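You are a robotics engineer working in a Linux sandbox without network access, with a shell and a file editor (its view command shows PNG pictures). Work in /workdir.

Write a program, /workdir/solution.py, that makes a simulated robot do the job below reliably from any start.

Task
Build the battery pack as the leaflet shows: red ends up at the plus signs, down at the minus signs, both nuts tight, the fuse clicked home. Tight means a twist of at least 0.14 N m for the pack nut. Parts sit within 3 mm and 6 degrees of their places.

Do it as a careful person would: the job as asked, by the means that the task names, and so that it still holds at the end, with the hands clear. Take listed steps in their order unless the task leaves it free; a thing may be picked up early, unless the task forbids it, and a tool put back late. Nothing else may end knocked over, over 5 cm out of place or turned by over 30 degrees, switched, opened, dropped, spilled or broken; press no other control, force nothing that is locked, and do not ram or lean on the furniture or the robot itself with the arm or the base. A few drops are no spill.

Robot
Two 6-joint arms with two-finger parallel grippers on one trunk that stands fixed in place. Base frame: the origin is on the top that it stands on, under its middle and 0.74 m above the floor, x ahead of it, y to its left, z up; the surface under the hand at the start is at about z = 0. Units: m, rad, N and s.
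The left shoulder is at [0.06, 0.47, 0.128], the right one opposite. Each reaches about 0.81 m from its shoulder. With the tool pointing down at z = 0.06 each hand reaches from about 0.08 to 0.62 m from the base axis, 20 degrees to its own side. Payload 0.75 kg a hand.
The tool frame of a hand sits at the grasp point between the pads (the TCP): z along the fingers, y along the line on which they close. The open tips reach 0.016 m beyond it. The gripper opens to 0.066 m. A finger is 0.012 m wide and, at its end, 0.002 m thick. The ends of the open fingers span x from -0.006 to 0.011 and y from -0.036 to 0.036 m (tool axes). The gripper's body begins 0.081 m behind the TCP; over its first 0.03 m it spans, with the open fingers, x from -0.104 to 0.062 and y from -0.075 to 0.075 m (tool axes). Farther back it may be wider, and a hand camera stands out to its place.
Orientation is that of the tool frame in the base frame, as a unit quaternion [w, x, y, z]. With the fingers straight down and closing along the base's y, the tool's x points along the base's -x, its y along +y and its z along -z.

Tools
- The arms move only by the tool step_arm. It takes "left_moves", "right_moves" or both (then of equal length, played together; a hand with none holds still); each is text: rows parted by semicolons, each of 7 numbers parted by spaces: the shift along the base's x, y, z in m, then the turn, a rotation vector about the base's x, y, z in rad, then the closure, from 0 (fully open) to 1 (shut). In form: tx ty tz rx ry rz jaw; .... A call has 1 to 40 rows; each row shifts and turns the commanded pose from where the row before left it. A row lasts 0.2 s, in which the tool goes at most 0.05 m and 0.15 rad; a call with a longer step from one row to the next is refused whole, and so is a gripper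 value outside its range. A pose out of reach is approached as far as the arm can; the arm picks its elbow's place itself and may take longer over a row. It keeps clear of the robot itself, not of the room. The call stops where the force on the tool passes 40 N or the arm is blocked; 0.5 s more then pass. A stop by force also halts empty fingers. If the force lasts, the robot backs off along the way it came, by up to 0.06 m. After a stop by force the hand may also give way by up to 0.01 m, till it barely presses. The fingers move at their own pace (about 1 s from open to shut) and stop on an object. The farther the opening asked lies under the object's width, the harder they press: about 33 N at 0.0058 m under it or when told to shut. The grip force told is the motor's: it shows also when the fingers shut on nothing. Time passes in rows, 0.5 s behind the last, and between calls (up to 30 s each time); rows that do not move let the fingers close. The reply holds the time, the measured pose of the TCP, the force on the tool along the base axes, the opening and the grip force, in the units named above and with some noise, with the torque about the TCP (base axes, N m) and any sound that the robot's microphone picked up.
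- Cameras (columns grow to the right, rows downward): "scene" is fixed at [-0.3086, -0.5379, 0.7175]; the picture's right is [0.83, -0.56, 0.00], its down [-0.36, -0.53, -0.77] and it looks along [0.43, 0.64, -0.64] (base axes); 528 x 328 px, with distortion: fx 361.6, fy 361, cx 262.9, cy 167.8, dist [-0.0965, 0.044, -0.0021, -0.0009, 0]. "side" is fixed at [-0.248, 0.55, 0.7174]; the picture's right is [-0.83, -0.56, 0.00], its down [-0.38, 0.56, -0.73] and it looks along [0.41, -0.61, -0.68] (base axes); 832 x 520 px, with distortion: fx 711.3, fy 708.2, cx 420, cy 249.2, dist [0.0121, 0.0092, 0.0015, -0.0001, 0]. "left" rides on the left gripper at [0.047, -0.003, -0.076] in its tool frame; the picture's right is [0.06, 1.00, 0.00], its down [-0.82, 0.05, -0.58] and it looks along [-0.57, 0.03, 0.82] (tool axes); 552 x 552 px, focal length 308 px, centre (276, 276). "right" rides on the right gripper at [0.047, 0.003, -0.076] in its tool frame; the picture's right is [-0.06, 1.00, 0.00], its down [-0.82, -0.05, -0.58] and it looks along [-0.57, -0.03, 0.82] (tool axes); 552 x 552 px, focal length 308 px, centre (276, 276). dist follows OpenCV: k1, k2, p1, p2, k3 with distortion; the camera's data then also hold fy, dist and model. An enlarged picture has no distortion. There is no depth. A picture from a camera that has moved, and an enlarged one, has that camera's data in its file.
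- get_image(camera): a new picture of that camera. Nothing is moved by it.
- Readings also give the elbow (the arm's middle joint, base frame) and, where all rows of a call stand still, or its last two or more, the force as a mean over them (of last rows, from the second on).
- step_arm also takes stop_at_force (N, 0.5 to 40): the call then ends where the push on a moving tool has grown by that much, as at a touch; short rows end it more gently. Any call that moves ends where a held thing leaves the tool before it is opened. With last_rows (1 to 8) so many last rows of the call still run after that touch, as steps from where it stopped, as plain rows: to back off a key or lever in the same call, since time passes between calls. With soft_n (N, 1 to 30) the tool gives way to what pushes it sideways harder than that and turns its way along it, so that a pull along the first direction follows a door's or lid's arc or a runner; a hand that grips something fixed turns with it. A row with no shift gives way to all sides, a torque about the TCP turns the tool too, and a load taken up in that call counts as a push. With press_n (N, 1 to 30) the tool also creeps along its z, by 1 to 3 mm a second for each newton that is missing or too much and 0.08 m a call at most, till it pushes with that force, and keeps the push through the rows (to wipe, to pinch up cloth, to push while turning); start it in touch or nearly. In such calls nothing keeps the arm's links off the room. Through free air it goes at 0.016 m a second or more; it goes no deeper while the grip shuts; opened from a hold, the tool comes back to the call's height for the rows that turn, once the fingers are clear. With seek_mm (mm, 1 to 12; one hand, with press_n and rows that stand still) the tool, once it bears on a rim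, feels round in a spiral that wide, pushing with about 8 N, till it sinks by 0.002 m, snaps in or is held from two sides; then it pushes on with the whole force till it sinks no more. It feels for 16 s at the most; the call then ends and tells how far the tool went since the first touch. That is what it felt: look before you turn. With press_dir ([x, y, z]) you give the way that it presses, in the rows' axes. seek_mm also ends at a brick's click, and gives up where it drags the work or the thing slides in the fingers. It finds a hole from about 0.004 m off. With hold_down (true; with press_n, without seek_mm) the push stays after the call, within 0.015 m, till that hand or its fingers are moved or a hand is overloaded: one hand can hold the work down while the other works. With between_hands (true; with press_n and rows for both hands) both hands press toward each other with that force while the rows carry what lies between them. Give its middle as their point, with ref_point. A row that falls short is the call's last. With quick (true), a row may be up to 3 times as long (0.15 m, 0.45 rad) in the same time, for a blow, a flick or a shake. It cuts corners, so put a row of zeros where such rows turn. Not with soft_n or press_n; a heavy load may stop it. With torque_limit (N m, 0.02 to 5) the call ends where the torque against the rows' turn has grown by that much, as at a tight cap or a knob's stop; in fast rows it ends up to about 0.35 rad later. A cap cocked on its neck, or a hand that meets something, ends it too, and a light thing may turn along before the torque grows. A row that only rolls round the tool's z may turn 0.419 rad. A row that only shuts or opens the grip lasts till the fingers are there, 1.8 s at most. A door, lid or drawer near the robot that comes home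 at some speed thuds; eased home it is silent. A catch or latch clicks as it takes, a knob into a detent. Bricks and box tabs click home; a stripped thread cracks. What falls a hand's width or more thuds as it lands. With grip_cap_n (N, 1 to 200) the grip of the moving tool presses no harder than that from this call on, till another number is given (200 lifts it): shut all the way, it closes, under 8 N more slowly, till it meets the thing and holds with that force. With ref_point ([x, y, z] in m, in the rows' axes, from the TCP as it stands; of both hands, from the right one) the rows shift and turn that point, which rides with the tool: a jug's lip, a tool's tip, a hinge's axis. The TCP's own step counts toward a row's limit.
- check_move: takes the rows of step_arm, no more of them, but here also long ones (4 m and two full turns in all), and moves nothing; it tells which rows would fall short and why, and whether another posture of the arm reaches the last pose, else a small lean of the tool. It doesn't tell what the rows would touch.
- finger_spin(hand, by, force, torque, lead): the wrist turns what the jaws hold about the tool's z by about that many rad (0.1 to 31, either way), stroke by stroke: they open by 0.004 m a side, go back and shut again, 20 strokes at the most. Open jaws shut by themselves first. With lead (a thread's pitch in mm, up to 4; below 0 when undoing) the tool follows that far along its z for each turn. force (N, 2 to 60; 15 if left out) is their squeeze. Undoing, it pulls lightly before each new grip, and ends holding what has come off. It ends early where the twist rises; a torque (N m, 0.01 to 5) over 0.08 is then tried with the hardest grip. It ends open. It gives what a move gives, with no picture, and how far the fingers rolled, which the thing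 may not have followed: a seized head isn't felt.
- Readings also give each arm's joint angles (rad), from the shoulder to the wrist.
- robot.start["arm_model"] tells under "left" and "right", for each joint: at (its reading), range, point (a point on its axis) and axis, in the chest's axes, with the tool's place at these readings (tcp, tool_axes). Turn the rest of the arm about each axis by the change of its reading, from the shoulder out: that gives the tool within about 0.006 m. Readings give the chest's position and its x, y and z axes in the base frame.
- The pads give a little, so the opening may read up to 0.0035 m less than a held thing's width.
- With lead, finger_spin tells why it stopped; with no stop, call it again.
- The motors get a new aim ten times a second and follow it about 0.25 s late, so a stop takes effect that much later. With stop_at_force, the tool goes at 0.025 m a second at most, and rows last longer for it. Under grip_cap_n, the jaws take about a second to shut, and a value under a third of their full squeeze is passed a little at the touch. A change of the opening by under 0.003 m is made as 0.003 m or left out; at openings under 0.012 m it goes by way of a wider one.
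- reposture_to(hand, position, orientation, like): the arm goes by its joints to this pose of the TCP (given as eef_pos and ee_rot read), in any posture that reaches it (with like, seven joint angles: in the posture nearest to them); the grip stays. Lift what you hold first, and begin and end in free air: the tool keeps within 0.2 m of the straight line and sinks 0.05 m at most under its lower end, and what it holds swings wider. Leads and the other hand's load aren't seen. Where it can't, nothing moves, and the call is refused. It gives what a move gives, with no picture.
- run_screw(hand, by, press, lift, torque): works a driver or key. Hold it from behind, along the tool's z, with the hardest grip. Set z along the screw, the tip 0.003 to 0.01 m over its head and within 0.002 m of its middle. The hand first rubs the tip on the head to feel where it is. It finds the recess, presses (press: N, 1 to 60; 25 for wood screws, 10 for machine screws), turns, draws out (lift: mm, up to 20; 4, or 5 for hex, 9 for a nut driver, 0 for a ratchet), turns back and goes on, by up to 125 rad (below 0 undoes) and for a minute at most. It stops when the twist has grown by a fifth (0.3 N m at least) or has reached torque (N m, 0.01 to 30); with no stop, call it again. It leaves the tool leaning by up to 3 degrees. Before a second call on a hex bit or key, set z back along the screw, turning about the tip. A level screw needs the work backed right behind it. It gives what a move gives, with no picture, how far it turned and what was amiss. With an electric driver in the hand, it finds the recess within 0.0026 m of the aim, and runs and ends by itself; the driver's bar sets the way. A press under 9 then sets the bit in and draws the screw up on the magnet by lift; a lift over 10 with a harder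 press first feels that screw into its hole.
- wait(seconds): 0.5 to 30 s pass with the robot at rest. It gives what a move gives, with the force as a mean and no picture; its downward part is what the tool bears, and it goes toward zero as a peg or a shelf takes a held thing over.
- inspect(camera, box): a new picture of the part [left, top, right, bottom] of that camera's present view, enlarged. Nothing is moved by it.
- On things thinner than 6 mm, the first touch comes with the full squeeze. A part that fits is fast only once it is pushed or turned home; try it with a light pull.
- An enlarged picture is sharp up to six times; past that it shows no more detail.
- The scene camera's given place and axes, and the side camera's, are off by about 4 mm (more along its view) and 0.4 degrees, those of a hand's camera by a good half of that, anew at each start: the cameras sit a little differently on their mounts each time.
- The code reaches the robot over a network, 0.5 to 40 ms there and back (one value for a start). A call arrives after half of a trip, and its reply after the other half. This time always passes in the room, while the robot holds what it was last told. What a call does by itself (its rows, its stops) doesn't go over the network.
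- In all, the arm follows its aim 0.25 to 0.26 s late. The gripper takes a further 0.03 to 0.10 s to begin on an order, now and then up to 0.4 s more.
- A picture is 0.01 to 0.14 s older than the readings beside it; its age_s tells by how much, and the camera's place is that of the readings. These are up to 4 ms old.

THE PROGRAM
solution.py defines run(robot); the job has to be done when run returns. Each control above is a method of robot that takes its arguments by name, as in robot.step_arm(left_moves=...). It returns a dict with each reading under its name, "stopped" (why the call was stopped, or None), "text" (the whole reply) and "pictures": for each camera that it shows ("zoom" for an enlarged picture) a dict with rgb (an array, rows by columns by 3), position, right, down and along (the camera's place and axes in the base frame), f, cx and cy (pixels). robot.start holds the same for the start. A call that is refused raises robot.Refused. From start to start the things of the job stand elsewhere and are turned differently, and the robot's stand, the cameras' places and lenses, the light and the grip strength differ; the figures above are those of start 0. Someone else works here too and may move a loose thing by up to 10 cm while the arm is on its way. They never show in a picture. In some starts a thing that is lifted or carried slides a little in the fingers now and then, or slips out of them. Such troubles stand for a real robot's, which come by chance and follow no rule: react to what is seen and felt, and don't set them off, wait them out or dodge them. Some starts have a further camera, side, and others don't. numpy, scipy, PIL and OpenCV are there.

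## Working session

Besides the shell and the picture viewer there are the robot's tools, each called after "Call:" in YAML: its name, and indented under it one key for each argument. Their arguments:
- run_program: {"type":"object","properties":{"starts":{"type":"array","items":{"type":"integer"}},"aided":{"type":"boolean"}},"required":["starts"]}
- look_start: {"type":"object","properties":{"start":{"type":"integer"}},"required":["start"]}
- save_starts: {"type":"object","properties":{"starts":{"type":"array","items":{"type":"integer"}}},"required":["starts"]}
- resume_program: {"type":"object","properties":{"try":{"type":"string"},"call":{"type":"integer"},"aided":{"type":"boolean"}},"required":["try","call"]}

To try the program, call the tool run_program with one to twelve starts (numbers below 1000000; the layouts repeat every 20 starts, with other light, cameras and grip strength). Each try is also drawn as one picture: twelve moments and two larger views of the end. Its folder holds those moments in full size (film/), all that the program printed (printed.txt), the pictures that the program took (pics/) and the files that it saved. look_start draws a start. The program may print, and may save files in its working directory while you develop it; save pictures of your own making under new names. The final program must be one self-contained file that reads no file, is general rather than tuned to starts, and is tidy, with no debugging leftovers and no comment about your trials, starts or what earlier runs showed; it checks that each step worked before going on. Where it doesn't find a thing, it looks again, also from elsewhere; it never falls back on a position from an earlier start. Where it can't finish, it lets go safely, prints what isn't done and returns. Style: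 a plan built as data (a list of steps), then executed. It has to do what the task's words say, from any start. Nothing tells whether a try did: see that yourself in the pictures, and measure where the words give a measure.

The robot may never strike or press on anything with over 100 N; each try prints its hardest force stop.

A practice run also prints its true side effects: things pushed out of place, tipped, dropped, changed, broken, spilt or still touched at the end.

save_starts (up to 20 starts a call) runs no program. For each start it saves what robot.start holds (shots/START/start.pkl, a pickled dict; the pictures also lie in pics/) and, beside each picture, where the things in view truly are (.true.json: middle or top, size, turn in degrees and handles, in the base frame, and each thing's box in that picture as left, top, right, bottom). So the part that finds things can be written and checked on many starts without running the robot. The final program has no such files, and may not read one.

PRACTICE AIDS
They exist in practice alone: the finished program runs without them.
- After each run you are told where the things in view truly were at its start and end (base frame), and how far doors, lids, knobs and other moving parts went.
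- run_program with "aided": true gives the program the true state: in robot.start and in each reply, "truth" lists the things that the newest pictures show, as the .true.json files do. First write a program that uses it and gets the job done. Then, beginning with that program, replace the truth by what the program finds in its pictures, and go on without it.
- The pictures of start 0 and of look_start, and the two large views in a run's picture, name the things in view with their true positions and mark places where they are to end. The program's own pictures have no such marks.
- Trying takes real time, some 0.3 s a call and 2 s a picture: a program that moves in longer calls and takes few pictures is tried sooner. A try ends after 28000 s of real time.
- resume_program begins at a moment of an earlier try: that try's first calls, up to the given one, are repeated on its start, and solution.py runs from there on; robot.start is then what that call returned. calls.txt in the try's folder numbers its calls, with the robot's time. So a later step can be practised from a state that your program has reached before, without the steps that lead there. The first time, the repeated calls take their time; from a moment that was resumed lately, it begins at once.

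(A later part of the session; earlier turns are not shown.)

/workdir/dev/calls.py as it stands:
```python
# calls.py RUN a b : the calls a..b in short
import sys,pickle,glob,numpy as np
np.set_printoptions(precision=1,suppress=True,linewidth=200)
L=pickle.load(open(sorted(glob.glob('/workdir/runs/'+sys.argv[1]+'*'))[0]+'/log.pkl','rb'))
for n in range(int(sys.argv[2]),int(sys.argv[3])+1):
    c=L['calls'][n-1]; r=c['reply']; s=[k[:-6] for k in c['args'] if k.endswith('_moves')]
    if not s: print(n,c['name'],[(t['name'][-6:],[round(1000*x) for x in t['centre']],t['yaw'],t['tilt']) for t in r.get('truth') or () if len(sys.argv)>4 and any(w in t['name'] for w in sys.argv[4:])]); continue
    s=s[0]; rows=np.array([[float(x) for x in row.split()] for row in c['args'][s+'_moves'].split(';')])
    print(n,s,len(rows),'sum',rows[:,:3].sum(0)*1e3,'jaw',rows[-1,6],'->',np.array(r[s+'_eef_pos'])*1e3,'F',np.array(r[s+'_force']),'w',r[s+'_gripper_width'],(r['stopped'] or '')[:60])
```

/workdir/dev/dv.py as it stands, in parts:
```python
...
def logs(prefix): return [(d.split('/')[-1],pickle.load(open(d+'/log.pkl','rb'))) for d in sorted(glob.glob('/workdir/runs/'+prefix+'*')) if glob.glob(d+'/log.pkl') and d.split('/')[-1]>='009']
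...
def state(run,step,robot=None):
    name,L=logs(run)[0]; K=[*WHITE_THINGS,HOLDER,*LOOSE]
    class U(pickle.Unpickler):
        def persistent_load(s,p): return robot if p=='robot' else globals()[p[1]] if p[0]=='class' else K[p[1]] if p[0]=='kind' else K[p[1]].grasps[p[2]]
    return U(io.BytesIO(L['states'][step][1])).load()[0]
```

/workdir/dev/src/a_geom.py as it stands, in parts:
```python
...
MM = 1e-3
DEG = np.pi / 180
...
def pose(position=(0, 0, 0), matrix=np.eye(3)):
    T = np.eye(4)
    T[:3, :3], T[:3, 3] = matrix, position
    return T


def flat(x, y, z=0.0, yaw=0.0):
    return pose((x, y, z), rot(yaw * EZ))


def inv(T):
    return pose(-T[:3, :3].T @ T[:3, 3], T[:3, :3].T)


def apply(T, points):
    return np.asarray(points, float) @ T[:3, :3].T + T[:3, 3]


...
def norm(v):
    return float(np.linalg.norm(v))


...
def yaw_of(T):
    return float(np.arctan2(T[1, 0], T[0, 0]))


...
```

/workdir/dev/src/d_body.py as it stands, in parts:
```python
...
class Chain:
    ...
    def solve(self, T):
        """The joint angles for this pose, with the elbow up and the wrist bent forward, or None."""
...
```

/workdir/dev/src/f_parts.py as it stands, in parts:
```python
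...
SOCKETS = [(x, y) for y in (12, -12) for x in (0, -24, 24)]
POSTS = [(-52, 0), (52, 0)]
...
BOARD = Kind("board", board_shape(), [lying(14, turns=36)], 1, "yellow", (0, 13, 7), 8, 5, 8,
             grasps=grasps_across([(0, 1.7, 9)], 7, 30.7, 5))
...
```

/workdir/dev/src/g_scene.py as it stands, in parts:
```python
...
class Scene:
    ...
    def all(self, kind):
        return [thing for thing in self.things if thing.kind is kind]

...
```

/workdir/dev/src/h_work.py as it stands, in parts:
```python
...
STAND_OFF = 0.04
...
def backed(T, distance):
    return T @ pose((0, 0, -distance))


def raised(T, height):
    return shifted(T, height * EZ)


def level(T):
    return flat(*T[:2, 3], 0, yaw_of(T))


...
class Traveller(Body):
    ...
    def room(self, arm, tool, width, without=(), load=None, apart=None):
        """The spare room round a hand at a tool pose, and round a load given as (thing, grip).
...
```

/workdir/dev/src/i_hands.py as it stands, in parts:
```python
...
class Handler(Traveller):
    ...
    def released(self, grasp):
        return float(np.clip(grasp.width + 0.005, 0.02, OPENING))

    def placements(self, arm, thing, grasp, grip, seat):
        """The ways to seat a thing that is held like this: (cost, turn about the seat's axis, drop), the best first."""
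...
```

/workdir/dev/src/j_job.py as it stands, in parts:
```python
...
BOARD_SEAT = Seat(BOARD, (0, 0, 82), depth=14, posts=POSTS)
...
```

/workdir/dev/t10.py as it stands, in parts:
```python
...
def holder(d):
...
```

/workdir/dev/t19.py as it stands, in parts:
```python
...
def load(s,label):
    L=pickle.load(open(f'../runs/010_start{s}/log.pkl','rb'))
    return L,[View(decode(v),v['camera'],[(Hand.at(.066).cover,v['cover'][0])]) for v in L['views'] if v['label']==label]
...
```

```bash
cd /workdir/dev; python calls.py 027_start18 246 372 holder | grep "inspect\|get_image" | awk '{print $1,$2,$3,$4,$5,$6,$7}' | uniq -f2 | head -30;  python v.py 027_start18 248,252,271,330,334,338,340 4 420
```

```text
247 inspect [('holder', [211, 30, 47], 165.0,
```

View /workdir/dev/t.png

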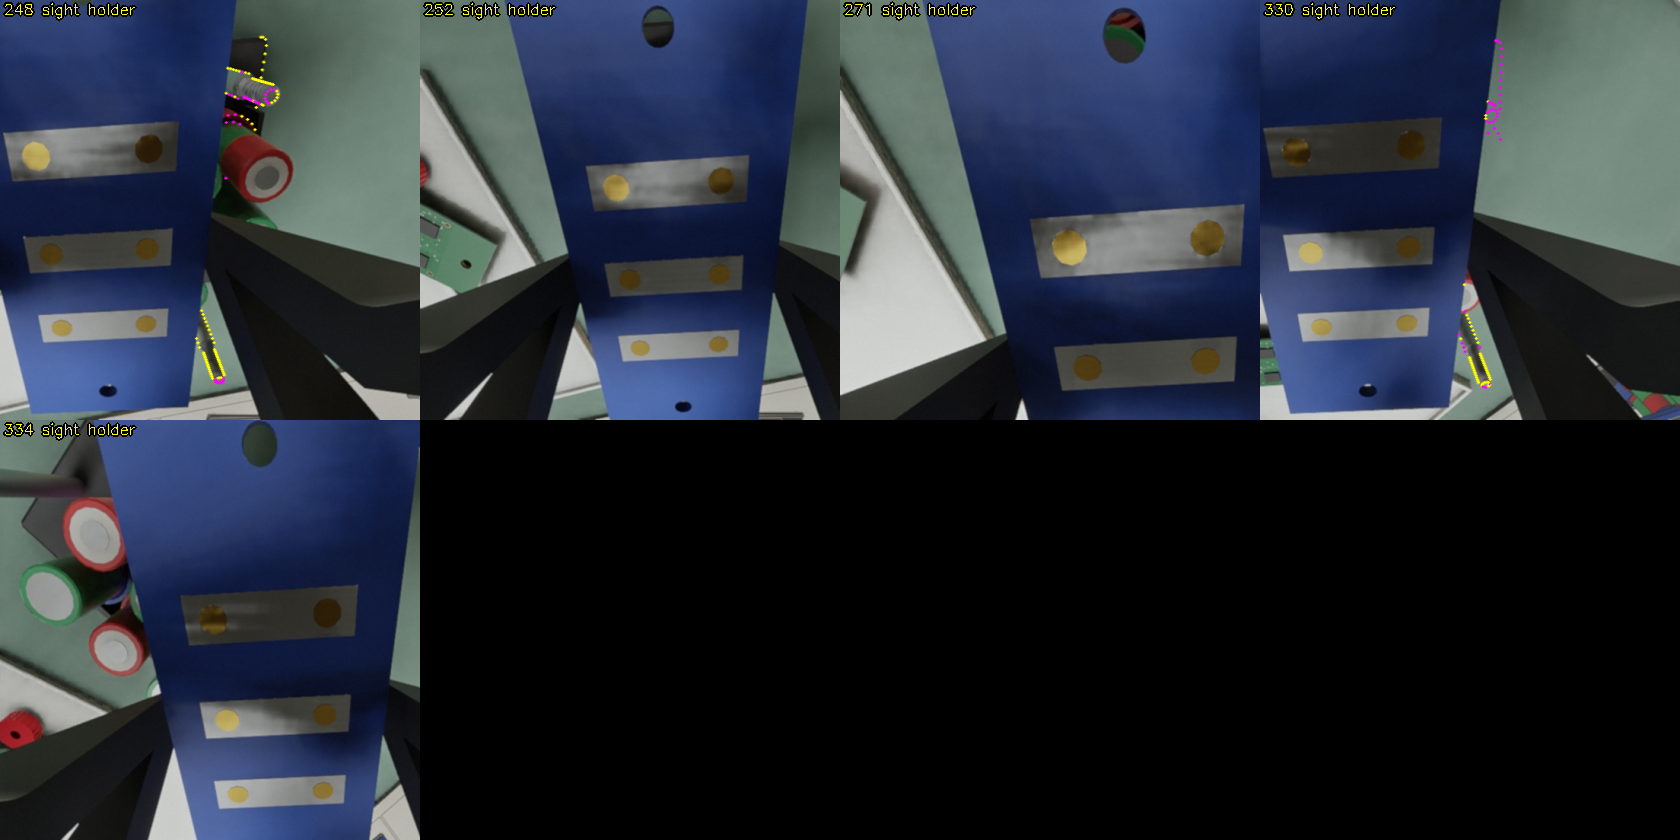

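```bash
cd /workdir/dev; for s in 13 14; do grep -v "steer" ../runs/027_start$s/trace.txt | sed -n '/step 10/,$p' | grep "board\|TROUBLE" | cut -c1-200 | head -8; done; python - <<'E'
from dv import *
for s in (13,14):
    job=state(f'027_start{s}',10); b=job.scene.all(BOARD)[0]; print(s,b.sure,b.pose[:3,3]/MM,b.pose[:3,2],yaw_of(b.pose)/DEG,'holder',job.holder.pose[:3,3]/MM,yaw_of(job.holder.pose)/DEG)
    L=logs(f'027_start{s}')[0][1]; print([ (t['centre'],t['yaw'],t['tilt']) for c in L['calls'][:40] for t in c['reply'].get('truth') or () if 'board' in t['name']][-1])
    job.mishaps=0
    for arm in job.arms:
        for g in BOARD.grasps:
            tool=b.pose@g.pose; qs=[arm.chain.solve(backed(tool,k)) for k in (0,STAND_OFF)]
            print(arm.side,[None if q is None else (q/DEG).round() for q in qs],job.room(arm,tool,g.opening,[b])/MM, len(job.placements(arm,b,g,inv(g.pose),BOARD_SEAT)))
            for turn in BOARD.turns:
                T=level(job.holder.pose)@BOARD_SEAT.pose@turn@g.pose; print('    place',[None if (q:=arm.chain.solve(raised(T,r))) is None else (q/DEG).round() for r in (0,0.044)], job.room(arm,T,job.released(g),[b])/MM)
E
```

```text
[260   512] ==== step 10 put on the board
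[260   512] TROUBLE no board can be picked up
[272   531]   try board [ 39. 154.] 0.705 143 [300.6  -64.62  11.61] 0.99
[272   531]   try board [367. 168.] 0.946 283 [302.32 -63.72   8.67] 0.987
[275   547]   sight board 0.119 33 moved [ 0.02 -1.08  3.85  3.2   7.83  1.  ] [249.92  16.04  86.38]
[275   547] TROUBLE no board can be picked up
[288   569]   try board [368. 166.] 0.96 288 [302.73 -63.43   8.61] 0.986
[291   583]   sight board 0.123 37 moved [-3.23  4.36  6.22 -0.85 -0.49  0.14] [247.59  21.43  88.49]
[262   505] ==== step 10 put on the board
[262   505] TROUBLE no board can be picked up
[274   522]   try board [48. 67.] 0.327 35 [218.29 -23.46  13.85] 0.996
[274   522]   try board [ 88. 186.] 0.688 203 [158.16 -58.48  12.6 ] 0.961
[274   522]   try board [392. 195.] 0.948 259 [161.17 -57.5   11.34] 0.946
[278   545]   sight board 0.124 36 moved [ 0.17 -0.52  3.61 -0.77  1.35 -0.04] [198.52  30.16  86.14]
[278   545] TROUBLE no board can be picked up
[290   563]   try board [37. 28.] 0.356 32 [195.85 -22.78  13.98] 0.993
13 True [303.5  -66.35   9.1 ] [-0.05  0.16  0.99] -162.02574847554524 holder [249.84  16.53   0.57] -23.739333149857384
([0.299, -0.067, 0.016], -161.0, 9)
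left [array([ 66.,  47.,  55.,   1.,  68., -97.]), array([ 65.,  43.,  55.,   1.,  72., -97.])] -6.937602950792592 1
    place [array([67., 29., 72., -0., 78., 43.]), array([67., 28., 66., -0., 86., 43.])] 5.1024043134748895
left [array([65., 47., 55.,  1., 68., 82.]), array([65., 44., 54.,  1., 72., 82.])] -6.614114109726964 1
    place [array([  67.,   28.,   74.,   -0.,   78., -136.]), array([  67.,   27.,   68.,   -0.,   85., -136.])] 5.1024310352831
right [array([  62.,   34.,   79.,   -7.,   74., -133.]), array([  63.,   32.,   74.,   -7.,   80., -133.])] -6.937602950792592 1
    place [array([68., 36., 60.,  0., 83., 92.]), array([68., 36., 53.,  0., 91., 92.])] 5.1024043134748895
right [array([62., 35., 78., -7., 74., 46.]), array([62., 33., 73., -7., 81., 46.])] -6.614114109726964 1
    place [array([ 69.,  36.,  60.,   0.,  83., -87.]), array([ 69.,  36.,  53.,   0.,  91., -87.])] 5.1024310352831
14 True [160.68 -57.38  11.98] [0.01 0.32 0.95] -18.72581848619438 holder [198.55  31.71  -0.04] 172.59297199404753
([0.161, -0.059, 0.016], -18.0, 18)
left [array([77., 30., 87.,  7., 45., 53.]), array([76., 25., 88.,  7., 49., 53.])] -8.822844304258119 1
    place [array([  73.,   23.,   83.,   -0.,   74., -114.]), array([  73.,   21.,   77.,   -0.,   82., -114.])] 5.728683912694876
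left [array([  78.,   30.,   88.,    7.,   44., -126.]), array([  77.,   25.,   89.,    6.,   48., -126.])] -10.705638461849874 1
    place [array([72., 23., 82., -0., 75., 65.]), array([72., 22., 76., -0., 82., 65.])] 5.7287159264814
right [array([78., 35., 79., -3., 85., 98.]), array([78., 35., 72., -3., 92., 98.])] -8.822844304258119 1
    place [array([ 75.,  35.,  63.,   0.,  82., -98.]), array([ 75.,  34.,  55.,   0.,  90., -98.])] 5.728683912694876
right [array([ 78.,  35.,  79.,  -3.,  85., -81.]), array([ 79.,  35.,  71.,  -3.,  92., -82.])] -10.705638461849874 1
    place [array([74., 35., 62.,  0., 83., 82.]), array([74., 35., 55.,  0., 90., 82.])] 5.7287159264814
```

```bash
cd /workdir/dev; grep -v "steer\| try" ../runs/027_start17/trace.txt | sed -n '/step 5/,/step 6/p' | cut -c1-170 | grep -v "sight holder" | head -64; grep calibrate ../runs/027_start17/trace.txt ../runs/027_start3/trace.txt ../runs/027_start8/trace.txt ../runs/027_start11/trace.txt | cut -c9-150
```

```text
[100   218] ==== step 5 put in a cell
[100   218] pick cell left [153.32 182.93  34.91] yaw 105.0
[103   228]   sight cell 0.712 94 moved [-0.09  0.35 -2.54 -0.    0.01  0.  ] [153.23 183.28  32.37]
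[107   234]   closed on cell left 0.017 [-0.5   0.31 -0.27  0.12  0.07 -0.  ]
[108   236] hand over [ 98.05  43.74 169.07] [ 0.42 -0.91 -0.  ] [ 100.65    5.2   141.9  -139.52   63.66   -5.65] [ 60.15  13.08 129.02 119.06  69.29 -12.53]
[111   250]   sight cell 0.756 93 moved [ 0.08 -6.19  0.64 -0.63 -0.3   0.14] [114.68   6.43 170.23]
[113   252]   sight cell 0.813 100 moved [ 0.15 -0.17  0.31  0.09  0.04  0.11] [114.82   6.33 170.32]
[119   260]   closed on cell right 0.017 [ 0.31  0.61 -0.6  -0.04 -0.26  0.05]
[124   279]   in hand cell 0.814 79 off [-1.07  0.18  1.65 -0.24 -0.18 -0.  ] 0.017
[127   281]   in hand cell 0.845 82 off [ 0.03  0.01 -0.06  0.01 -0.03  0.  ] 0.017
[128   281]   views differ [ 0.35  0.1  -0.37 -0.01  0.    0.12]
[137   294]   over [-0.1  -0.01 -0.09 -0.06  0.05  0.07]
[139   297]   entered [-0.69 -1.87 -9.62 -0.74  0.31 -0.05]
[143   302]   in hand cell 0.835 81 off [-0.01 -0.01 -0.03  0.   -0.05  0.  ] 0.017
[146   304]   in hand cell 0.854 82 off [-0.05 -0.06  0.11  0.08  0.02  0.  ] 0.017
[147   304]   views differ [-0.22  0.02  0.12 -0.01  0.   -0.08]
[159   321]   over [-0.63  0.13 -1.85 -0.12 -0.08  0.03]
[161   324]   entered [-0.65 -3.14 -9.64 -1.02  0.01 -0.07]
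[165   328]   in hand cell 0.835 81 off [ 0.06  0.09 -0.1  -0.08  0.02 -0.  ] 0.017
[168   330]   in hand cell 0.833 80 off [-0.04 -0.09  0.03  0.09 -0.04  0.  ] 0.017
[169   330]   views differ [-0.55 -0.28  0.13 -0.04  0.03 -0.11]
[173   337]   over [ 0.07  0.4  -0.83  0.12 -0.02  0.06]
[175   340]   entered [-0.87 -1.75 -9.64 -0.66  0.3  -0.13]
[179   345]   in hand cell 0.845 82 off [ 0.02  0.08 -0.03 -0.08  0.03 -0.  ] 0.017
[182   347]   in hand cell 0.823 79 off [-0.03 -0.08 -0.01  0.08 -0.08  0.  ] 0.017
[183   347]   views differ [-0.4  -0.09  0.49 -0.01  0.02 -0.12]
[189   357]   over [-0.11 -0.32 -0.41 -0.15  0.38  0.01]
[191   360]   entered [ -1.12  -2.39 -10.01  -0.9    0.71  -0.36]
[195   365]   in hand cell 0.845 82 off [ 0.    0.08  0.01 -0.08  0.03 -0.  ] 0.017
[198   367]   in hand cell 0.845 82 off [-0.05 -0.08  0.09  0.08  0.02  0.  ] 0.017
[199   367]   views differ [-0.33 -0.28  0.2  -0.03  0.05 -0.14]
[207   379]   over [ 0.16 -0.17 -0.47 -0.13 -0.15 -0.04]
[209   382]   entered [-0.4  -1.61 -9.28 -0.9   0.15 -0.28]
[213   386]   in hand cell 0.794 77 off [ 0.03  0.09 -0.08 -0.16 -0.01 -0.  ] 0.017
[216   389]   in hand cell 0.833 80 off [-0.03 -0.09 -0.05  0.16 -0.14  0.  ] 0.017
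[217   389]   views differ [-0.1   0.3   0.41  0.02 -0.02 -0.06]
[222   396]   over [-0.5   0.   -0.18  0.22 -0.08 -0.04]
[224   399]   entered [-1.69 -3.73 -9.95 -0.94  0.37 -0.3 ]
[226   402] TROUBLE the cell does not go in
[240   441]   in hand cell 0.856 83 off [-0.05  0.05  0.06 -0.08  0.04 -0.  ] 0.017
[243   443]   in hand cell 0.814 79 off [ 0.06  0.02  0.01 -0.02  0.11 -0.  ] 0.017
[244   443]   views differ [ 0.35  0.14  0.05  0.02 -0.1  -0.07]
[249   451]   over [0.23 0.26 0.09 0.29 0.1  0.04]
[251   454]   entered [-0.89 -1.09 -9.94 -0.66  0.77 -0.35]
[255   460]   in hand cell 0.794 77 off [-0.06  0.02 -0.07 -0.04 -0.22 -0.  ] 0.017
[258   462]   in hand cell 0.814 79 off [-0.1  -0.09  0.15  0.14 -0.02  0.  ] 0.017
[259   462]   views differ [-0.37  0.18  0.29  0.03  0.04 -0.06]
[264   470]   over [ 0.33 -0.22 -1.13 -0.01  0.1  -0.05]
[266   473]   entered [-0.77 -3.04 -9.61 -0.84  0.38 -0.37]
[270   482]   in hand cell 0.918 89 off [-0.11  0.05  0.15 -0.05 -0.07 -0.  ] 0.017
[273   485]   in hand cell 0.918 89 off [ 0.03 -0.   -0.1   0.   -0.04  0.  ] 0.017
[274   485]   views differ [-0.61 -0.12  0.12  0.1   0.02 -0.05]
[281   496]   over [-0.34  0.29 -1.18  0.26 -0.26 -0.06]
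[283   498]   entered [-0.    0.48 -1.48  0.1  -0.18 -0.06]
[284   500]   down 0.0 [-0.34  0.11 -0.82  0.13 -0.13 -0.08]
[285   500]   in hand cell 0.788 41 off [ 0.38  0.17 -0.31 -0.37  0.35 -0.01] 0.017
[285   500]   held at [-0.13  0.32 -0.82 -0.49  0.14 -0.07]
[289   505]   sight cell 0.67 63 moved [-0.87  0.28  1.7  -0.52  0.04 -0.  ] [241.98  16.52  43.46]
[289   505]   seated [-0.87  0.28  1.7  -0.52  0.04 -0.  ]
[289   505] ==== step 6 put in a cell
027_start17/trace.txt:[  0     0] ==== step 0 calibrate the arms
027_start17/trace.txt:[  6    21]   calibrate left 0.99 489 misfit 0.43 [-0.    0.08  0.08  0.52 -3.68 -1.2 ] [226.61  10.97]
027_start17/trace.txt:[  8    26]   calibrate left 0.98 442 misfit 0.558 [ 0.   -0.02  0.11  1.62 -2.44 -3.9 ] [216.07  11.64]
027_start17/trace.txt:[ 10    31]   calibrate left 0.972 487 misfit 1.083 [-0.   -0.01  0.11  1.73 -2.34 -3.55] [216.19  11.31]
027_start17/trace.txt:[ 13    40]   calibrate right 0.944 504 misfit 1.222 [ 1.08  0.85 -0.15 -4.68  0.05 -3.6 ] [217.54  11.29]
027_start17/trace.txt:[ 15    44]   calibrate right 0.938 487 misfit 1.322 [ 1.69  0.64 -0.29 -5.89  0.43 -1.74] [215.53  10.3 ]
027_start17/trace.txt:[ 17    50]   calibrate right 0.875 450 misfit 1.679 [ 1.62  0.63 -0.2  -5.98  0.22 -1.99] [216.03   9.9 ]
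027_start3/trace.txt:[  0     0] ==== step 0 calibrate the arms
027_start3/trace.txt:[ 10    44]   calibrate left 0.925 421 misfit 0.513 [ 0.    0.32  0.33 -3.48  1.3  -1.78] [187.9   -3.76]
027_start3/trace.txt:[ 13    56]   calibrate left 0.957 448 misfit 0.513 [ 0.    0.23  0.39 -6.31  0.86  3.24] [200.08   0.25]
027_start3/trace.txt:[ 15    61]   calibrate left 0.949 487 misfit 0.96 [-0.    0.39  0.17 -6.37  1.07  3.56] [200.68  -0.45]
027_start3/trace.txt:[ 18    69]   calibrate right 0.972 450 misfit 2.543 [ 1.29  1.65 -1.12 -2.58  0.52 -0.08] [186.66  -5.04]
027_start3/trace.txt:[ 20    73]   calibrate right 0.959 443 misfit 3.201 [ 2.2   1.07 -0.99 -4.17  0.89  2.53] [182.85  -6.6 ]
027_start3/trace.txt:[ 22    79]   calibrate right 0.938 495 misfit 6.101 [ 2.06  0.88 -0.76 -4.41  1.01  2.18] [182.65  -8.64]
027_start3/trace.txt:[ 35   118]   calibrate left 0.923 420 misfit 0.477 [ 0.    0.32  0.33 -3.54  1.3  -1.77] [187.62  -3.96]
027_start3/trace.txt:[ 38   127]   calibrate left 0.968 453 misfit 0.477 [-0.    0.19  0.46 -6.25  0.78  3.24] [199.95   0.38]
027_start3/trace.txt:[ 40   133]   calibrate left 0.959 492 misfit 1.125 [-0.    0.37  0.2  -6.3   1.01  3.63] [200.67  -0.5 ]
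027_start3/trace.txt:[ 43   141]   calibrate right 0.955 442 misfit 2.505 [ 1.29  1.65 -1.13 -2.63  0.59 -0.06] [186.32  -5.21]
027_start3/trace.txt:[ 45   145]   calibrate right 0.952 440 misfit 2.809 [ 2.18  1.1  -1.02 -4.14  0.95  2.41] [182.62  -6.75]
027_start3/trace.txt:[ 47   151]   calibrate right 0.926 487 misfit 4.947 [ 2.02  0.86 -0.75 -4.38  1.04  1.99] [182.38  -8.95]
027_start8/trace.txt:[  0     0] ==== step 0 calibrate the arms
027_start8/trace.txt:[  7    19]   calibrate left 0.981 472 misfit 0.239 [0.   0.14 0.13 1.44 2.29 1.32] [148.03 -26.15]
027_start8/trace.txt:[ 10    26]   calibrate left 0.979 466 misfit 0.932 [ 0.    0.63 -0.66  2.37  3.64 -1.17] [140.49 -26.53]
027_start8/trace.txt:[ 12    32]   calibrate left 0.976 446 misfit 1.143 [ 0.    0.73 -0.74  2.45  3.56 -1.13] [140.71 -27.01]
027_start8/trace.txt:[ 15    40]   calibrate right 0.893 478 misfit 3.334 [-0.68 -2.06  0.15  3.18  1.91  4.66] [149.82 -24.86]
027_start8/trace.txt:[ 17    44]   calibrate right 0.926 426 misfit 9.405 [-1.79 -1.09  0.44  4.38  0.39  1.16] [157.84 -22.68]
027_start8/trace.txt:[ 19    50]   calibrate right 0.893 416 misfit 6.712 [-1.34 -0.68  0.05  4.88 -0.22  2.18] [156.   -16.89]
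027_start8/trace.txt:[ 29    78]   calibrate left 0.981 472 misfit 0.231 [0.   0.16 0.15 1.51 2.34 1.36] [147.61 -26.29]
027_start8/trace.txt:[ 32    85]   calibrate left 0.987 472 misfit 0.727 [ 0.    0.44 -0.36  2.44  3.49 -1.05] [140.33 -25.88]
027_start8/trace.txt:[ 34    91]   calibrate left 0.974 446 misfit 0.977 [-0.    0.54 -0.45  2.44  3.43 -1.15] [140.62 -26.19]
027_start8/trace.txt:[ 37    99]   calibrate right 0.918 490 misfit 3.215 [-0.69 -2.02  0.26  3.28  1.62  4.56] [149.98 -23.99]
027_start8/trace.txt:[ 39   103]   calibrate right 0.939 432 misfit 9.067 [-1.76 -1.07  0.46  4.4   0.25  1.24] [157.67 -21.87]
027_start8/trace.txt:[ 41   109]   calibrate right 0.893 416 misfit 5.355 [-1.5  -0.76  0.14  4.85 -0.22  1.9 ] [156.91 -17.61]
027_start11/trace.txt:[  0     0] ==== step 0 calibrate the arms
027_start11/trace.txt:[  6    17]   calibrate left 0.923 494 misfit 0.478 [-0.    0.01 -0.    0.89 -1.75 -0.5 ] [297.42 -18.84]
027_start11/trace.txt:[  9    24]   calibrate left 0.971 504 misfit 0.765 [-0.   -0.25  0.19  0.96 -1.24 -1.08] [293.38 -17.61]
027_start11/trace.txt:[ 11    30]   calibrate left 0.954 495 misfit 1.45 [-0.   -0.27  0.19  0.92 -1.5  -1.23] [293.84 -17.76]
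027_start11/trace.txt:[ 14    38]   calibrate right 0.948 507 misfit 1.418 [ 0.51  0.25  0.07 -1.47 -2.07  2.8 ] [297.85 -16.13]
027_start11/trace.txt:[ 16    42]   calibrate right 0.943 443 misfit 1.413 [ 0.35  0.36 -0.06 -1.29 -1.92  2.44] [298.39 -15.93]
027_start11/trace.txt:[ 18    48]   calibrate right 0.912 457 misfit 1.439 [ 0.38  0.5  -0.24 -1.26 -1.87  2.45] [298.97 -15.43]
```

```bash
cd /workdir/dev; grep -v "steer\| try" ../runs/027_start11/trace.txt | sed -n '/step 11/,/step 12/p' | cut -c1-150 | grep -v "sight holder\|guide" | head -62; cat t46.py
```

```text
[318   568] ==== step 11 put on a nut
[318   568] pick nut right [ 204.65 -228.73   16.71] yaw -15.016
[320   573]   sight nut 0.921 70 moved [-0.47  2.23  1.39  1.59 -3.56 -0.3 ] [ 204.18 -226.5    18.09]
[324   579]   closed on nut right 0.019 [-0.01 -0.03  0.89  0.38 -0.35 -0.02]
[327   589]   in hand nut 0.962 50 off [ 0.53 -0.15  0.83 -0.72  0.54  0.01] 0.019
[331   592]   in hand nut 0.942 49 off [ 0.09  0.   -0.14 -0.43 -0.05  0.01] 0.019
[333   592]   views differ [0.04 0.32 0.09 0.18 0.05 0.03]
[338   599]   over [ 0.16 -0.37 -0.77 -0.09  0.23 -0.12]
[340   602]   entered [-0.22 -2.07 -5.13 -0.15  0.37  0.35]
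[344   608]   in hand nut 0.981 52 off [-0.64  0.07 -0.32  0.17 11.68 -0.04] 0.019
[348   610]   in hand nut 0.981 52 off [ 0.04  0.01 -0.17  0.12  0.95 -0.06] 0.019
[350   610]   views differ [ 0.2   0.29  0.47  0.17  0.01 -0.03]
[357   620]   over [-0.45  0.01 -0.42 -0.09  0.18  0.03]
[359   623]   entered [ 0.19  0.23 -0.64  0.24 -0.03  0.07]
[360   624]   down 0.005 [ 0.06  0.25  0.42 -0.04 -0.03  0.03]
[361   624]   in hand nut 0.941 48 off [-0.5  -0.01  0.09  0.22  5.59 -0.13] 0.019
[361   624]   held at [-1.17 -0.02  5.48 -1.22 -5.27  0.03]
[365   630]   in hand nut 1.0 52 off [ 0.04 -0.   -0.09  0.13  0.39 -0.1 ] 0.019
[369   633]   in hand nut 0.981 52 off [ 0.16 -0.   -0.27  0.11  0.06 -0.09] 0.019
[371   633]   views differ [ 0.2   0.02  0.68 -0.06  0.15  0.23]
[377   641]   over [ 0.02 -0.24 -1.12  0.22  0.03  0.28]
[379   644]   entered [-0.84 -5.65 -8.02 -1.45  0.35  0.19]
[383   649]   in hand nut 1.0 51 off [-0.5  -0.03  0.38 -0.01  3.47  0.01] 0.019
[387   651]   in hand nut 1.0 52 off [ 0.08  0.01 -0.16 -0.18  0.04  0.17] 0.019
[389   651]   views differ [ 0.11 -0.36  0.59  0.03  0.06  0.19]
[401   666]   over [-0.48  0.04 -0.4   0.08  0.16  0.3 ]
[403   669]   entered [-0.2  -2.92 -6.15 -0.4   0.18  0.27]
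[407   674]   in hand nut 0.959 47 off [-0.37  0.   -0.33 -0.09  7.3   0.08] 0.018
[411   677]   in hand nut 1.0 49 off [ 0.17  0.03 -0.29 -0.11  0.18  0.15] 0.018
[413   677]   views differ [-0.03  0.11  0.12  0.03 -0.03  0.07]
[424   691]   over [ 0.03 -0.43 -0.13 -0.11  0.18 -0.35]
[426   694]   entered [-0.13 -3.65 -8.04 -0.85  0.27  0.05]
[430   698]   in hand nut 0.959 47 off [-0.2  -0.01  0.19  0.09  0.78 -0.12] 0.018
[434   702]   in hand nut 0.959 47 off [-0.11 -0.01  0.17  0.07  0.07 -0.1 ] 0.018
[436   702]   views differ [ 0.07 -0.27 -0.28  0.13 -0.01 -0.01]
[442   710]   over [-0.28 -0.32 -0.23  0.36 -0.06  0.17]
[444   713]   entered [-1.27 -3.88 -7.14 -0.95  0.23  0.23]
[446   714] TROUBLE the nut does not go in
[460   753]   in hand nut 0.939 46 off [ 0.07  0.   -0.14  0.03 -0.09 -0.04] 0.018
[464   756]   in hand nut 0.939 46 off [-0.1  -0.    0.18 -0.01  0.23  0.02] 0.018
[466   756]   views differ [-0.08 -0.25 -0.14  0.06  0.06  0.08]
[478   773]   over [-0.01  0.51  0.17 -0.06  0.06  0.32]
[480   776]   entered [-0.61 -2.6  -7.47 -1.11  0.32  0.36]
[484   781]   in hand nut 0.939 46 off [-0.07  0.    0.1   0.02 -0.12 -0.02] 0.018
[488   784]   in hand nut 0.959 47 off [ 0.22  0.01 -0.34  0.02  0.03 -0.03] 0.018
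[490   784]   views differ [ 0.28  0.24  0.2  -0.03 -0.07 -0.09]
[495   792]   over [ 0.36  0.25 -0.08  0.14 -0.1  -0.08]
[497   794]   entered [ 0.15 -2.01 -6.75 -0.79  0.24 -0.17]
[501   800]   in hand nut 0.939 46 off [-0.23 -0.    0.38 -0.03  0.09  0.04] 0.018
[505   803]   in hand nut 0.939 46 off [ 0.22 -0.   -0.36 -0.01 -0.1   0.01] 0.018
[507   803]   views differ [ 0.37  0.12 -0.2  -0.09 -0.05 -0.07]
[512   811]   over [-0.3  -0.05  0.65  0.24 -0.06  0.45]
[514   814]   entered [-0.51 -4.31 -8.2  -1.19  0.27  0.31]
[518   819]   in hand nut 0.939 46 off [-0.17  0.    0.27  0.04  0.23 -0.06] 0.018
[522   822]   in hand nut 0.939 46 off [ 0.2   0.01 -0.34 -0.03 -0.12  0.03] 0.018
[524   822]   views differ [ 0.03 -0.05  0.19 -0.05  0.06  0.03]
[533   833]   over [ 0.37 -0.04 -0.51  0.    0.01  0.25]
[535   836]   entered [ 0.62 -1.78 -6.79 -0.57  0.32 -0.16]
[539   842]   in hand nut 0.898 44 off [ 0.01 -0.01  0.01  0.05 -0.04 -0.06] 0.018
[543   846]   in hand nut 0.939 46 off [-0.16 -0.01  0.26  0.08 -0.07 -0.11] 0.018
[545   846]   views differ [ 0.01 -0.08  0.27 -0.05  0.1   0.01]
[553   857]   over [-0.   -0.29 -1.05 -0.11  0.12  0.2 ]
from dv import *
def nums(s): return np.array([float(x) for x in s.split()])
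for name,L in logs(sys.argv[1]):
    lines=open('/workdir/runs/'+name+'/trace.txt').read().split('\n'); step=0
    views={v['n']:v for v in L['views']}
    for i,l in enumerate(lines):
        m=re.search(r'==== step (\d+)',l)
        if m: step=int(m[1])
        if ' sight holder' in l: hn=int(l[1:4]); hl=l
        if ' guide ' in l: gl=l
        if ' in hand ' in l: il=l
        if ' over [' in l: over=nums(re.search(r'over \[(.*?)\]',l)[1])
        if ' entered ' in l and step in (9,10,11,13):
            n=int(l[1:4]); c=L['calls'][n-1]; s=[k[:-6] for k in c['args'] if k.endswith('_moves')][0]; w,x,y,z=c['reply'][s+'_ee_rot']; R=Rotation.from_quat([x,y,z,w]).as_matrix()
            e=nums(re.search(r'entered \[(.*?)\]',l)[1]); cam=views[hn]['camera']; H=views[hn]['items'][0][0]
            post=apply(H,(0 if step<11 else -0.052 if step==11 else 0.052,0,0.0936)); ray=R.T@(post-cam[:3,3]); 
            print(name[4:].ljust(8),step,s[0],'OK  ' if e[2]>-3.5 else 'FAIL','over',-(R.T@over[:3])[:2],'ent',-(R.T@e[:3])[:2],'z',e[2],'ray',np.degrees(np.arctan(ray[:2]/ray[2])).round(0),'holder z',round(H[2,3]*1e3,1),'hand',il.split()[5 if l[4]==' ' and l[5]!=' ' else 5:7][:2],(gl.split('guide')[1][:24] if step>9 else ''))
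```

```bash
cd /workdir/dev; cat > t49.py <<'E'
from dv import *
SO=np.array(SOCKETS)*MM
for name,L in logs(sys.argv[1]):
    st=sorted((n,k) for k,(n,_) in L['states'].items())
    for v in L['views']:
        if v['label']!='stuck': continue
        step=max(k for n,k in st if n<v['n']); r=L['calls'][v['n']-1]['reply']; tr=r['truth']
        H=[t for t in tr if 'holder' in t['name']]
        if not H: print(name,step,'no holder'); continue
        H=H[0]; HT=flat(*H['centre'][:2],0,H['yaw']*DEG); cam=v['camera']
        word='cell' if step<9 else 'plate' if step==9 else 'board' if step==10 else 'nut'
        c=[t for t in tr if word in t['name'] and 'holder' not in t['name'] and 'tray' not in t['name']]
        side='left' if norm((v['cover'][0]-cam)[:3,3])<0.1 else 'right'; tool=v['cover'][side=='right']
        c=min(c,key=lambda t:norm(np.array(t['centre'])-tool[:3,3])); p=np.array(c['centre'])
        tg=apply(HT,[(*s,0) for s in (SO if step<9 else [(0,0)] if step<11 else np.array(POSTS)*MM)]); tg=tg[np.argmin(np.linalg.norm(tg[:,:2]-p[:2],axis=1))]
        d=(p-tg)*(1,1,0)
        print(name[4:].ljust(8),v['n'],step,side[0],word,'base',d[:2]/MM,'tool',(tool[:3,:3].T@d)[:2]/MM,'z',p[2]/MM,'tilt',c['tilt'],H['tilt'],'dyaw',(c['yaw']-H['yaw']+90)%180-90 if step in(9,10) else '', 'toolyaw',round(yaw_of(tool)/DEG))
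E
python t49.py 027; python - <<'E'
import pickle
L=pickle.load(open('/workdir/runs/027_start11/log.pkl','rb'))
print([c['reply']['truth'] for c in L['calls'] if c['reply'].get('truth')][100][:2])
E
```

```text
start11  341 11 r nut base [0. 2.] tool [-1.93  0.52] z 99.0 tilt 12 0 dyaw  toolyaw -105
start11  362 11 r nut base [0. 0.] tool [0. 0.] z 94.0 tilt 6 0 dyaw  toolyaw -105
start11  380 11 r nut base [1. 5.] tool [-4.76  0.33] z 101.0 tilt 2 0 dyaw  toolyaw -105
start11  404 11 r nut base [1. 3.] tool [-2.9  -0.19] z 100.0 tilt 7 1 dyaw  toolyaw -105
start11  427 11 r nut base [0. 3.] tool [-2.49  0.77] z 101.0 tilt 1 2 dyaw  toolyaw -104
start11  445 11 r nut base [2. 5.] tool [-4.54 -0.58] z 101.0 tilt 1 0 dyaw  toolyaw -105
start11  481 11 r nut base [1. 3.] tool [-2.67 -0.14] z 101.0 tilt 1 1 dyaw  toolyaw -106
start11  498 11 r nut base [0.99 1.09] tool [-1.12 -0.66] z 100.0 tilt 1 1 dyaw  toolyaw -105
start11  515 11 r nut base [0.99 3.09] tool [-2.74 -0.09] z 101.0 tilt 1 2 dyaw  toolyaw -106
start11  536 11 r nut base [-0.01  3.09] tool [-2.52  0.86] z 101.0 tilt 1 1 dyaw  toolyaw -106
start12  184 6 r cell base [2.18 3.5 ] tool [-3.93 -1.27] z 62.0 tilt 178 0 dyaw  toolyaw -104
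start12  358 11 r nut base [0.52 1.21] tool [-1.31  0.12] z 100.0 tilt 5 0 dyaw  toolyaw -119
start12  484 13 r nut base [1.91 1.59] tool [ 0.34 -2.46] z 101.0 tilt 1 0 dyaw  toolyaw -43
start12  508 13 r nut base [0.91 0.59] tool [1.09 0.01] z 100.0 tilt 1 0 dyaw  toolyaw 33
start12  524 13 r nut base [2.91 1.59] tool [ 3.26 -0.59] z 101.0 tilt 1 0 dyaw  toolyaw 18
start16  349 11 r nut base [-0.07 -0.44] tool [ 0.43 -0.09] z 97.0 tilt 0 0 dyaw  toolyaw -111
start17  140 5 r cell base [1.47 4.  ] tool [-2.   -3.76] z 61.0 tilt 179 0 dyaw  toolyaw -48
start17  162 5 r cell base [1.47 6.  ] tool [-3.48 -5.11] z 61.0 tilt 179 0 dyaw  toolyaw -48
start17  176 5 r cell base [1.47 3.  ] tool [-1.24 -3.1 ] z 61.0 tilt 179 0 dyaw  toolyaw -48
start17  192 5 r cell base [1.47 6.  ] tool [-3.44 -5.13] z 62.0 tilt 179 0 dyaw  toolyaw -48
start17  210 5 r cell base [0.47 4.  ] tool [-2.64 -3.05] z 61.0 tilt 179 0 dyaw  toolyaw -48
start17  225 5 r cell base [3.47 6.  ] tool [-2.08 -6.61] z 61.0 tilt 179 0 dyaw  toolyaw -47
start17  252 5 r cell base [0.47 4.  ] tool [-0.75 -3.96] z 61.0 tilt 179 0 dyaw  toolyaw -17
start17  267 5 r cell base [1.47 6.  ] tool [-3.42 -5.15] z 61.0 tilt 179 0 dyaw  toolyaw -47
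start17  323 6 r cell base [3.71 5.41] tool [-6.27 -1.92] z 62.0 tilt 180 0 dyaw  toolyaw -107
start17  338 6 r cell base [2.71 3.41] tool [-4.07 -1.55] z 62.0 tilt 180 0 dyaw  toolyaw -108
start17  352 6 r cell base [2.71 3.41] tool [-4.06 -1.57] z 62.0 tilt 180 0 dyaw  toolyaw -107
start17  367 6 r cell base [2.71 6.41] tool [-6.9  -0.63] z 62.0 tilt 179 0 dyaw  toolyaw -108
start17  382 6 r cell base [1.71 5.41] tool [-5.63  0.01] z 62.0 tilt 179 0 dyaw  toolyaw -108
start17  396 6 r cell base [3.71 5.41] tool [-6.22 -1.84] z 62.0 tilt 178 0 dyaw  toolyaw -108
start17  425 6 r cell base [3.71 6.41] tool [-7.08 -1.58] z 62.0 tilt 179 0 dyaw  toolyaw -108
start17  441 6 r cell base [2.71 5.41] tool [-5.79 -1.  ] z 62.0 tilt 179 0 dyaw  toolyaw -107
start17  537 9 r plate base [1. 4.] tool [-0.19 -4.11] z 95.0 tilt 2 0 dyaw 1.0 toolyaw -17
start17  554 9 r plate base [1. 4.] tool [-0.19 -4.12] z 95.0 tilt 1 0 dyaw 1.0 toolyaw -17
start17  578 9 r plate base [2. 4.] tool [ 0.76 -4.4 ] z 95.0 tilt 2 0 dyaw 0.0 toolyaw -17
start17  594 9 r plate base [1. 4.] tool [-0.19 -4.12] z 95.0 tilt 2 0 dyaw 0.0 toolyaw -17
start2   327 11 r nut base [1.02 2.01] tool [-2.24 -0.11] z 100.0 tilt 4 0 dyaw  toolyaw -114
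start2   346 11 r nut base [-0.53  0.29] tool [-0.05  0.6 ] z 100.0 tilt 1 1 dyaw  toolyaw -114
start3   161 4 r cell base [1.86 3.87] tool [-2.58 -3.42] z 61.0 tilt 180 0 dyaw  toolyaw -63
start3   183 4 r cell base [1.86 3.87] tool [-1.6  -3.98] z 61.0 tilt 179 0 dyaw  toolyaw -48
start3   245 5 r cell base [1.98 3.19] tool [-2.7  -2.61] z 62.0 tilt 179 0 dyaw  toolyaw -78
start3   260 5 r cell base [0.98 4.19] tool [-3.88 -1.85] z 62.0 tilt 178 0 dyaw  toolyaw -78
start3   282 5 r cell base [0.98 3.19] tool [-2.88 -1.64] z 61.0 tilt 175 0 dyaw  toolyaw -77
start3   298 5 r cell base [0.98 7.19] tool [-6.67 -2.48] z 62.0 tilt 176 0 dyaw  toolyaw -77
start3   312 5 r cell base [0.98 7.19] tool [-6.52 -2.42] z 62.0 tilt 174 0 dyaw  toolyaw -78
start3   329 5 r cell base [3.98 6.19] tool [-4.74 -5.15] z 62.0 tilt 179 0 dyaw  toolyaw -77
start3   356 5 r cell base [2.98 8.19] tool [-5.32 -6.32] z 62.0 tilt 178 0 dyaw  toolyaw -62
start3   412 6 r cell base [2.94 3.13] tool [-4.23 -0.73] z 62.0 tilt 178 0 dyaw  toolyaw -123
start3   521 9 r plate base [2. 3.] tool [-0.92 -3.48] z 94.0 tilt 1 0 dyaw 0.0 toolyaw -49
start3   545 9 r plate base [2. 2.] tool [-0.17 -2.82] z 95.0 tilt 1 0 dyaw 0.0 toolyaw -49
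start3   592 10 r board base [2. 2.] tool [-0.21 -2.82] z 100.0 tilt 1 0 dyaw 0.0 toolyaw -49
start3   643 11 r nut base [1.88 2.24] tool [-2.72 -1.08] z 99.0 tilt 11 0 dyaw  toolyaw -108
start3   666 11 r nut base [2.88 5.24] tool [-5.65 -1.04] z 101.0 tilt 5 0 dyaw  toolyaw -109
start3   776 13 r nut base [2.79 3.36] tool [-3.44 -2.66] z 101.0 tilt 3 0 dyaw  toolyaw -92
start3   798 13 r nut base [2.79 3.36] tool [-3.96 -1.66] z 101.0 tilt 4 0 dyaw  toolyaw -108
start3   822 13 r nut base [0.79 2.36] tool [-2.28 -0.71] z 100.0 tilt 4 0 dyaw  toolyaw -92
start3   844 13 r nut base [1.12 1.76] tool [-1.67 -1.05] z 100.0 tilt 8 0 dyaw  toolyaw -92
start3   867 13 r nut base [0.01 1.02] tool [-0.89  0.04] z 100.0 tilt 0 0 dyaw  toolyaw -92
start8   435 13 r nut base [0.39 0.34] tool [-0.45 -0.24] z 100.0 tilt 2 0 dyaw  toolyaw -111
start8   452 13 r nut base [1.39 0.34] tool [-0.81 -1.18] z 100.0 tilt 0 0 dyaw  toolyaw -111
[{'name': 'cell holder', 'centre': [0.243, 0.0, 0.047], 'size': [0.124, 0.06, 0.094], 'yaw': 0.0, 'tilt': 0, 'foot_top_z': [0.0, 0.094]}, {'name': 'pack cell', 'centre': [0.381, 0.182, 0.033], 'size': [0.018, 0.018, 0.065], 'yaw': -5.0, 'tilt': 0, 'foot_top_z': [0.0, 0.065]}]
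```

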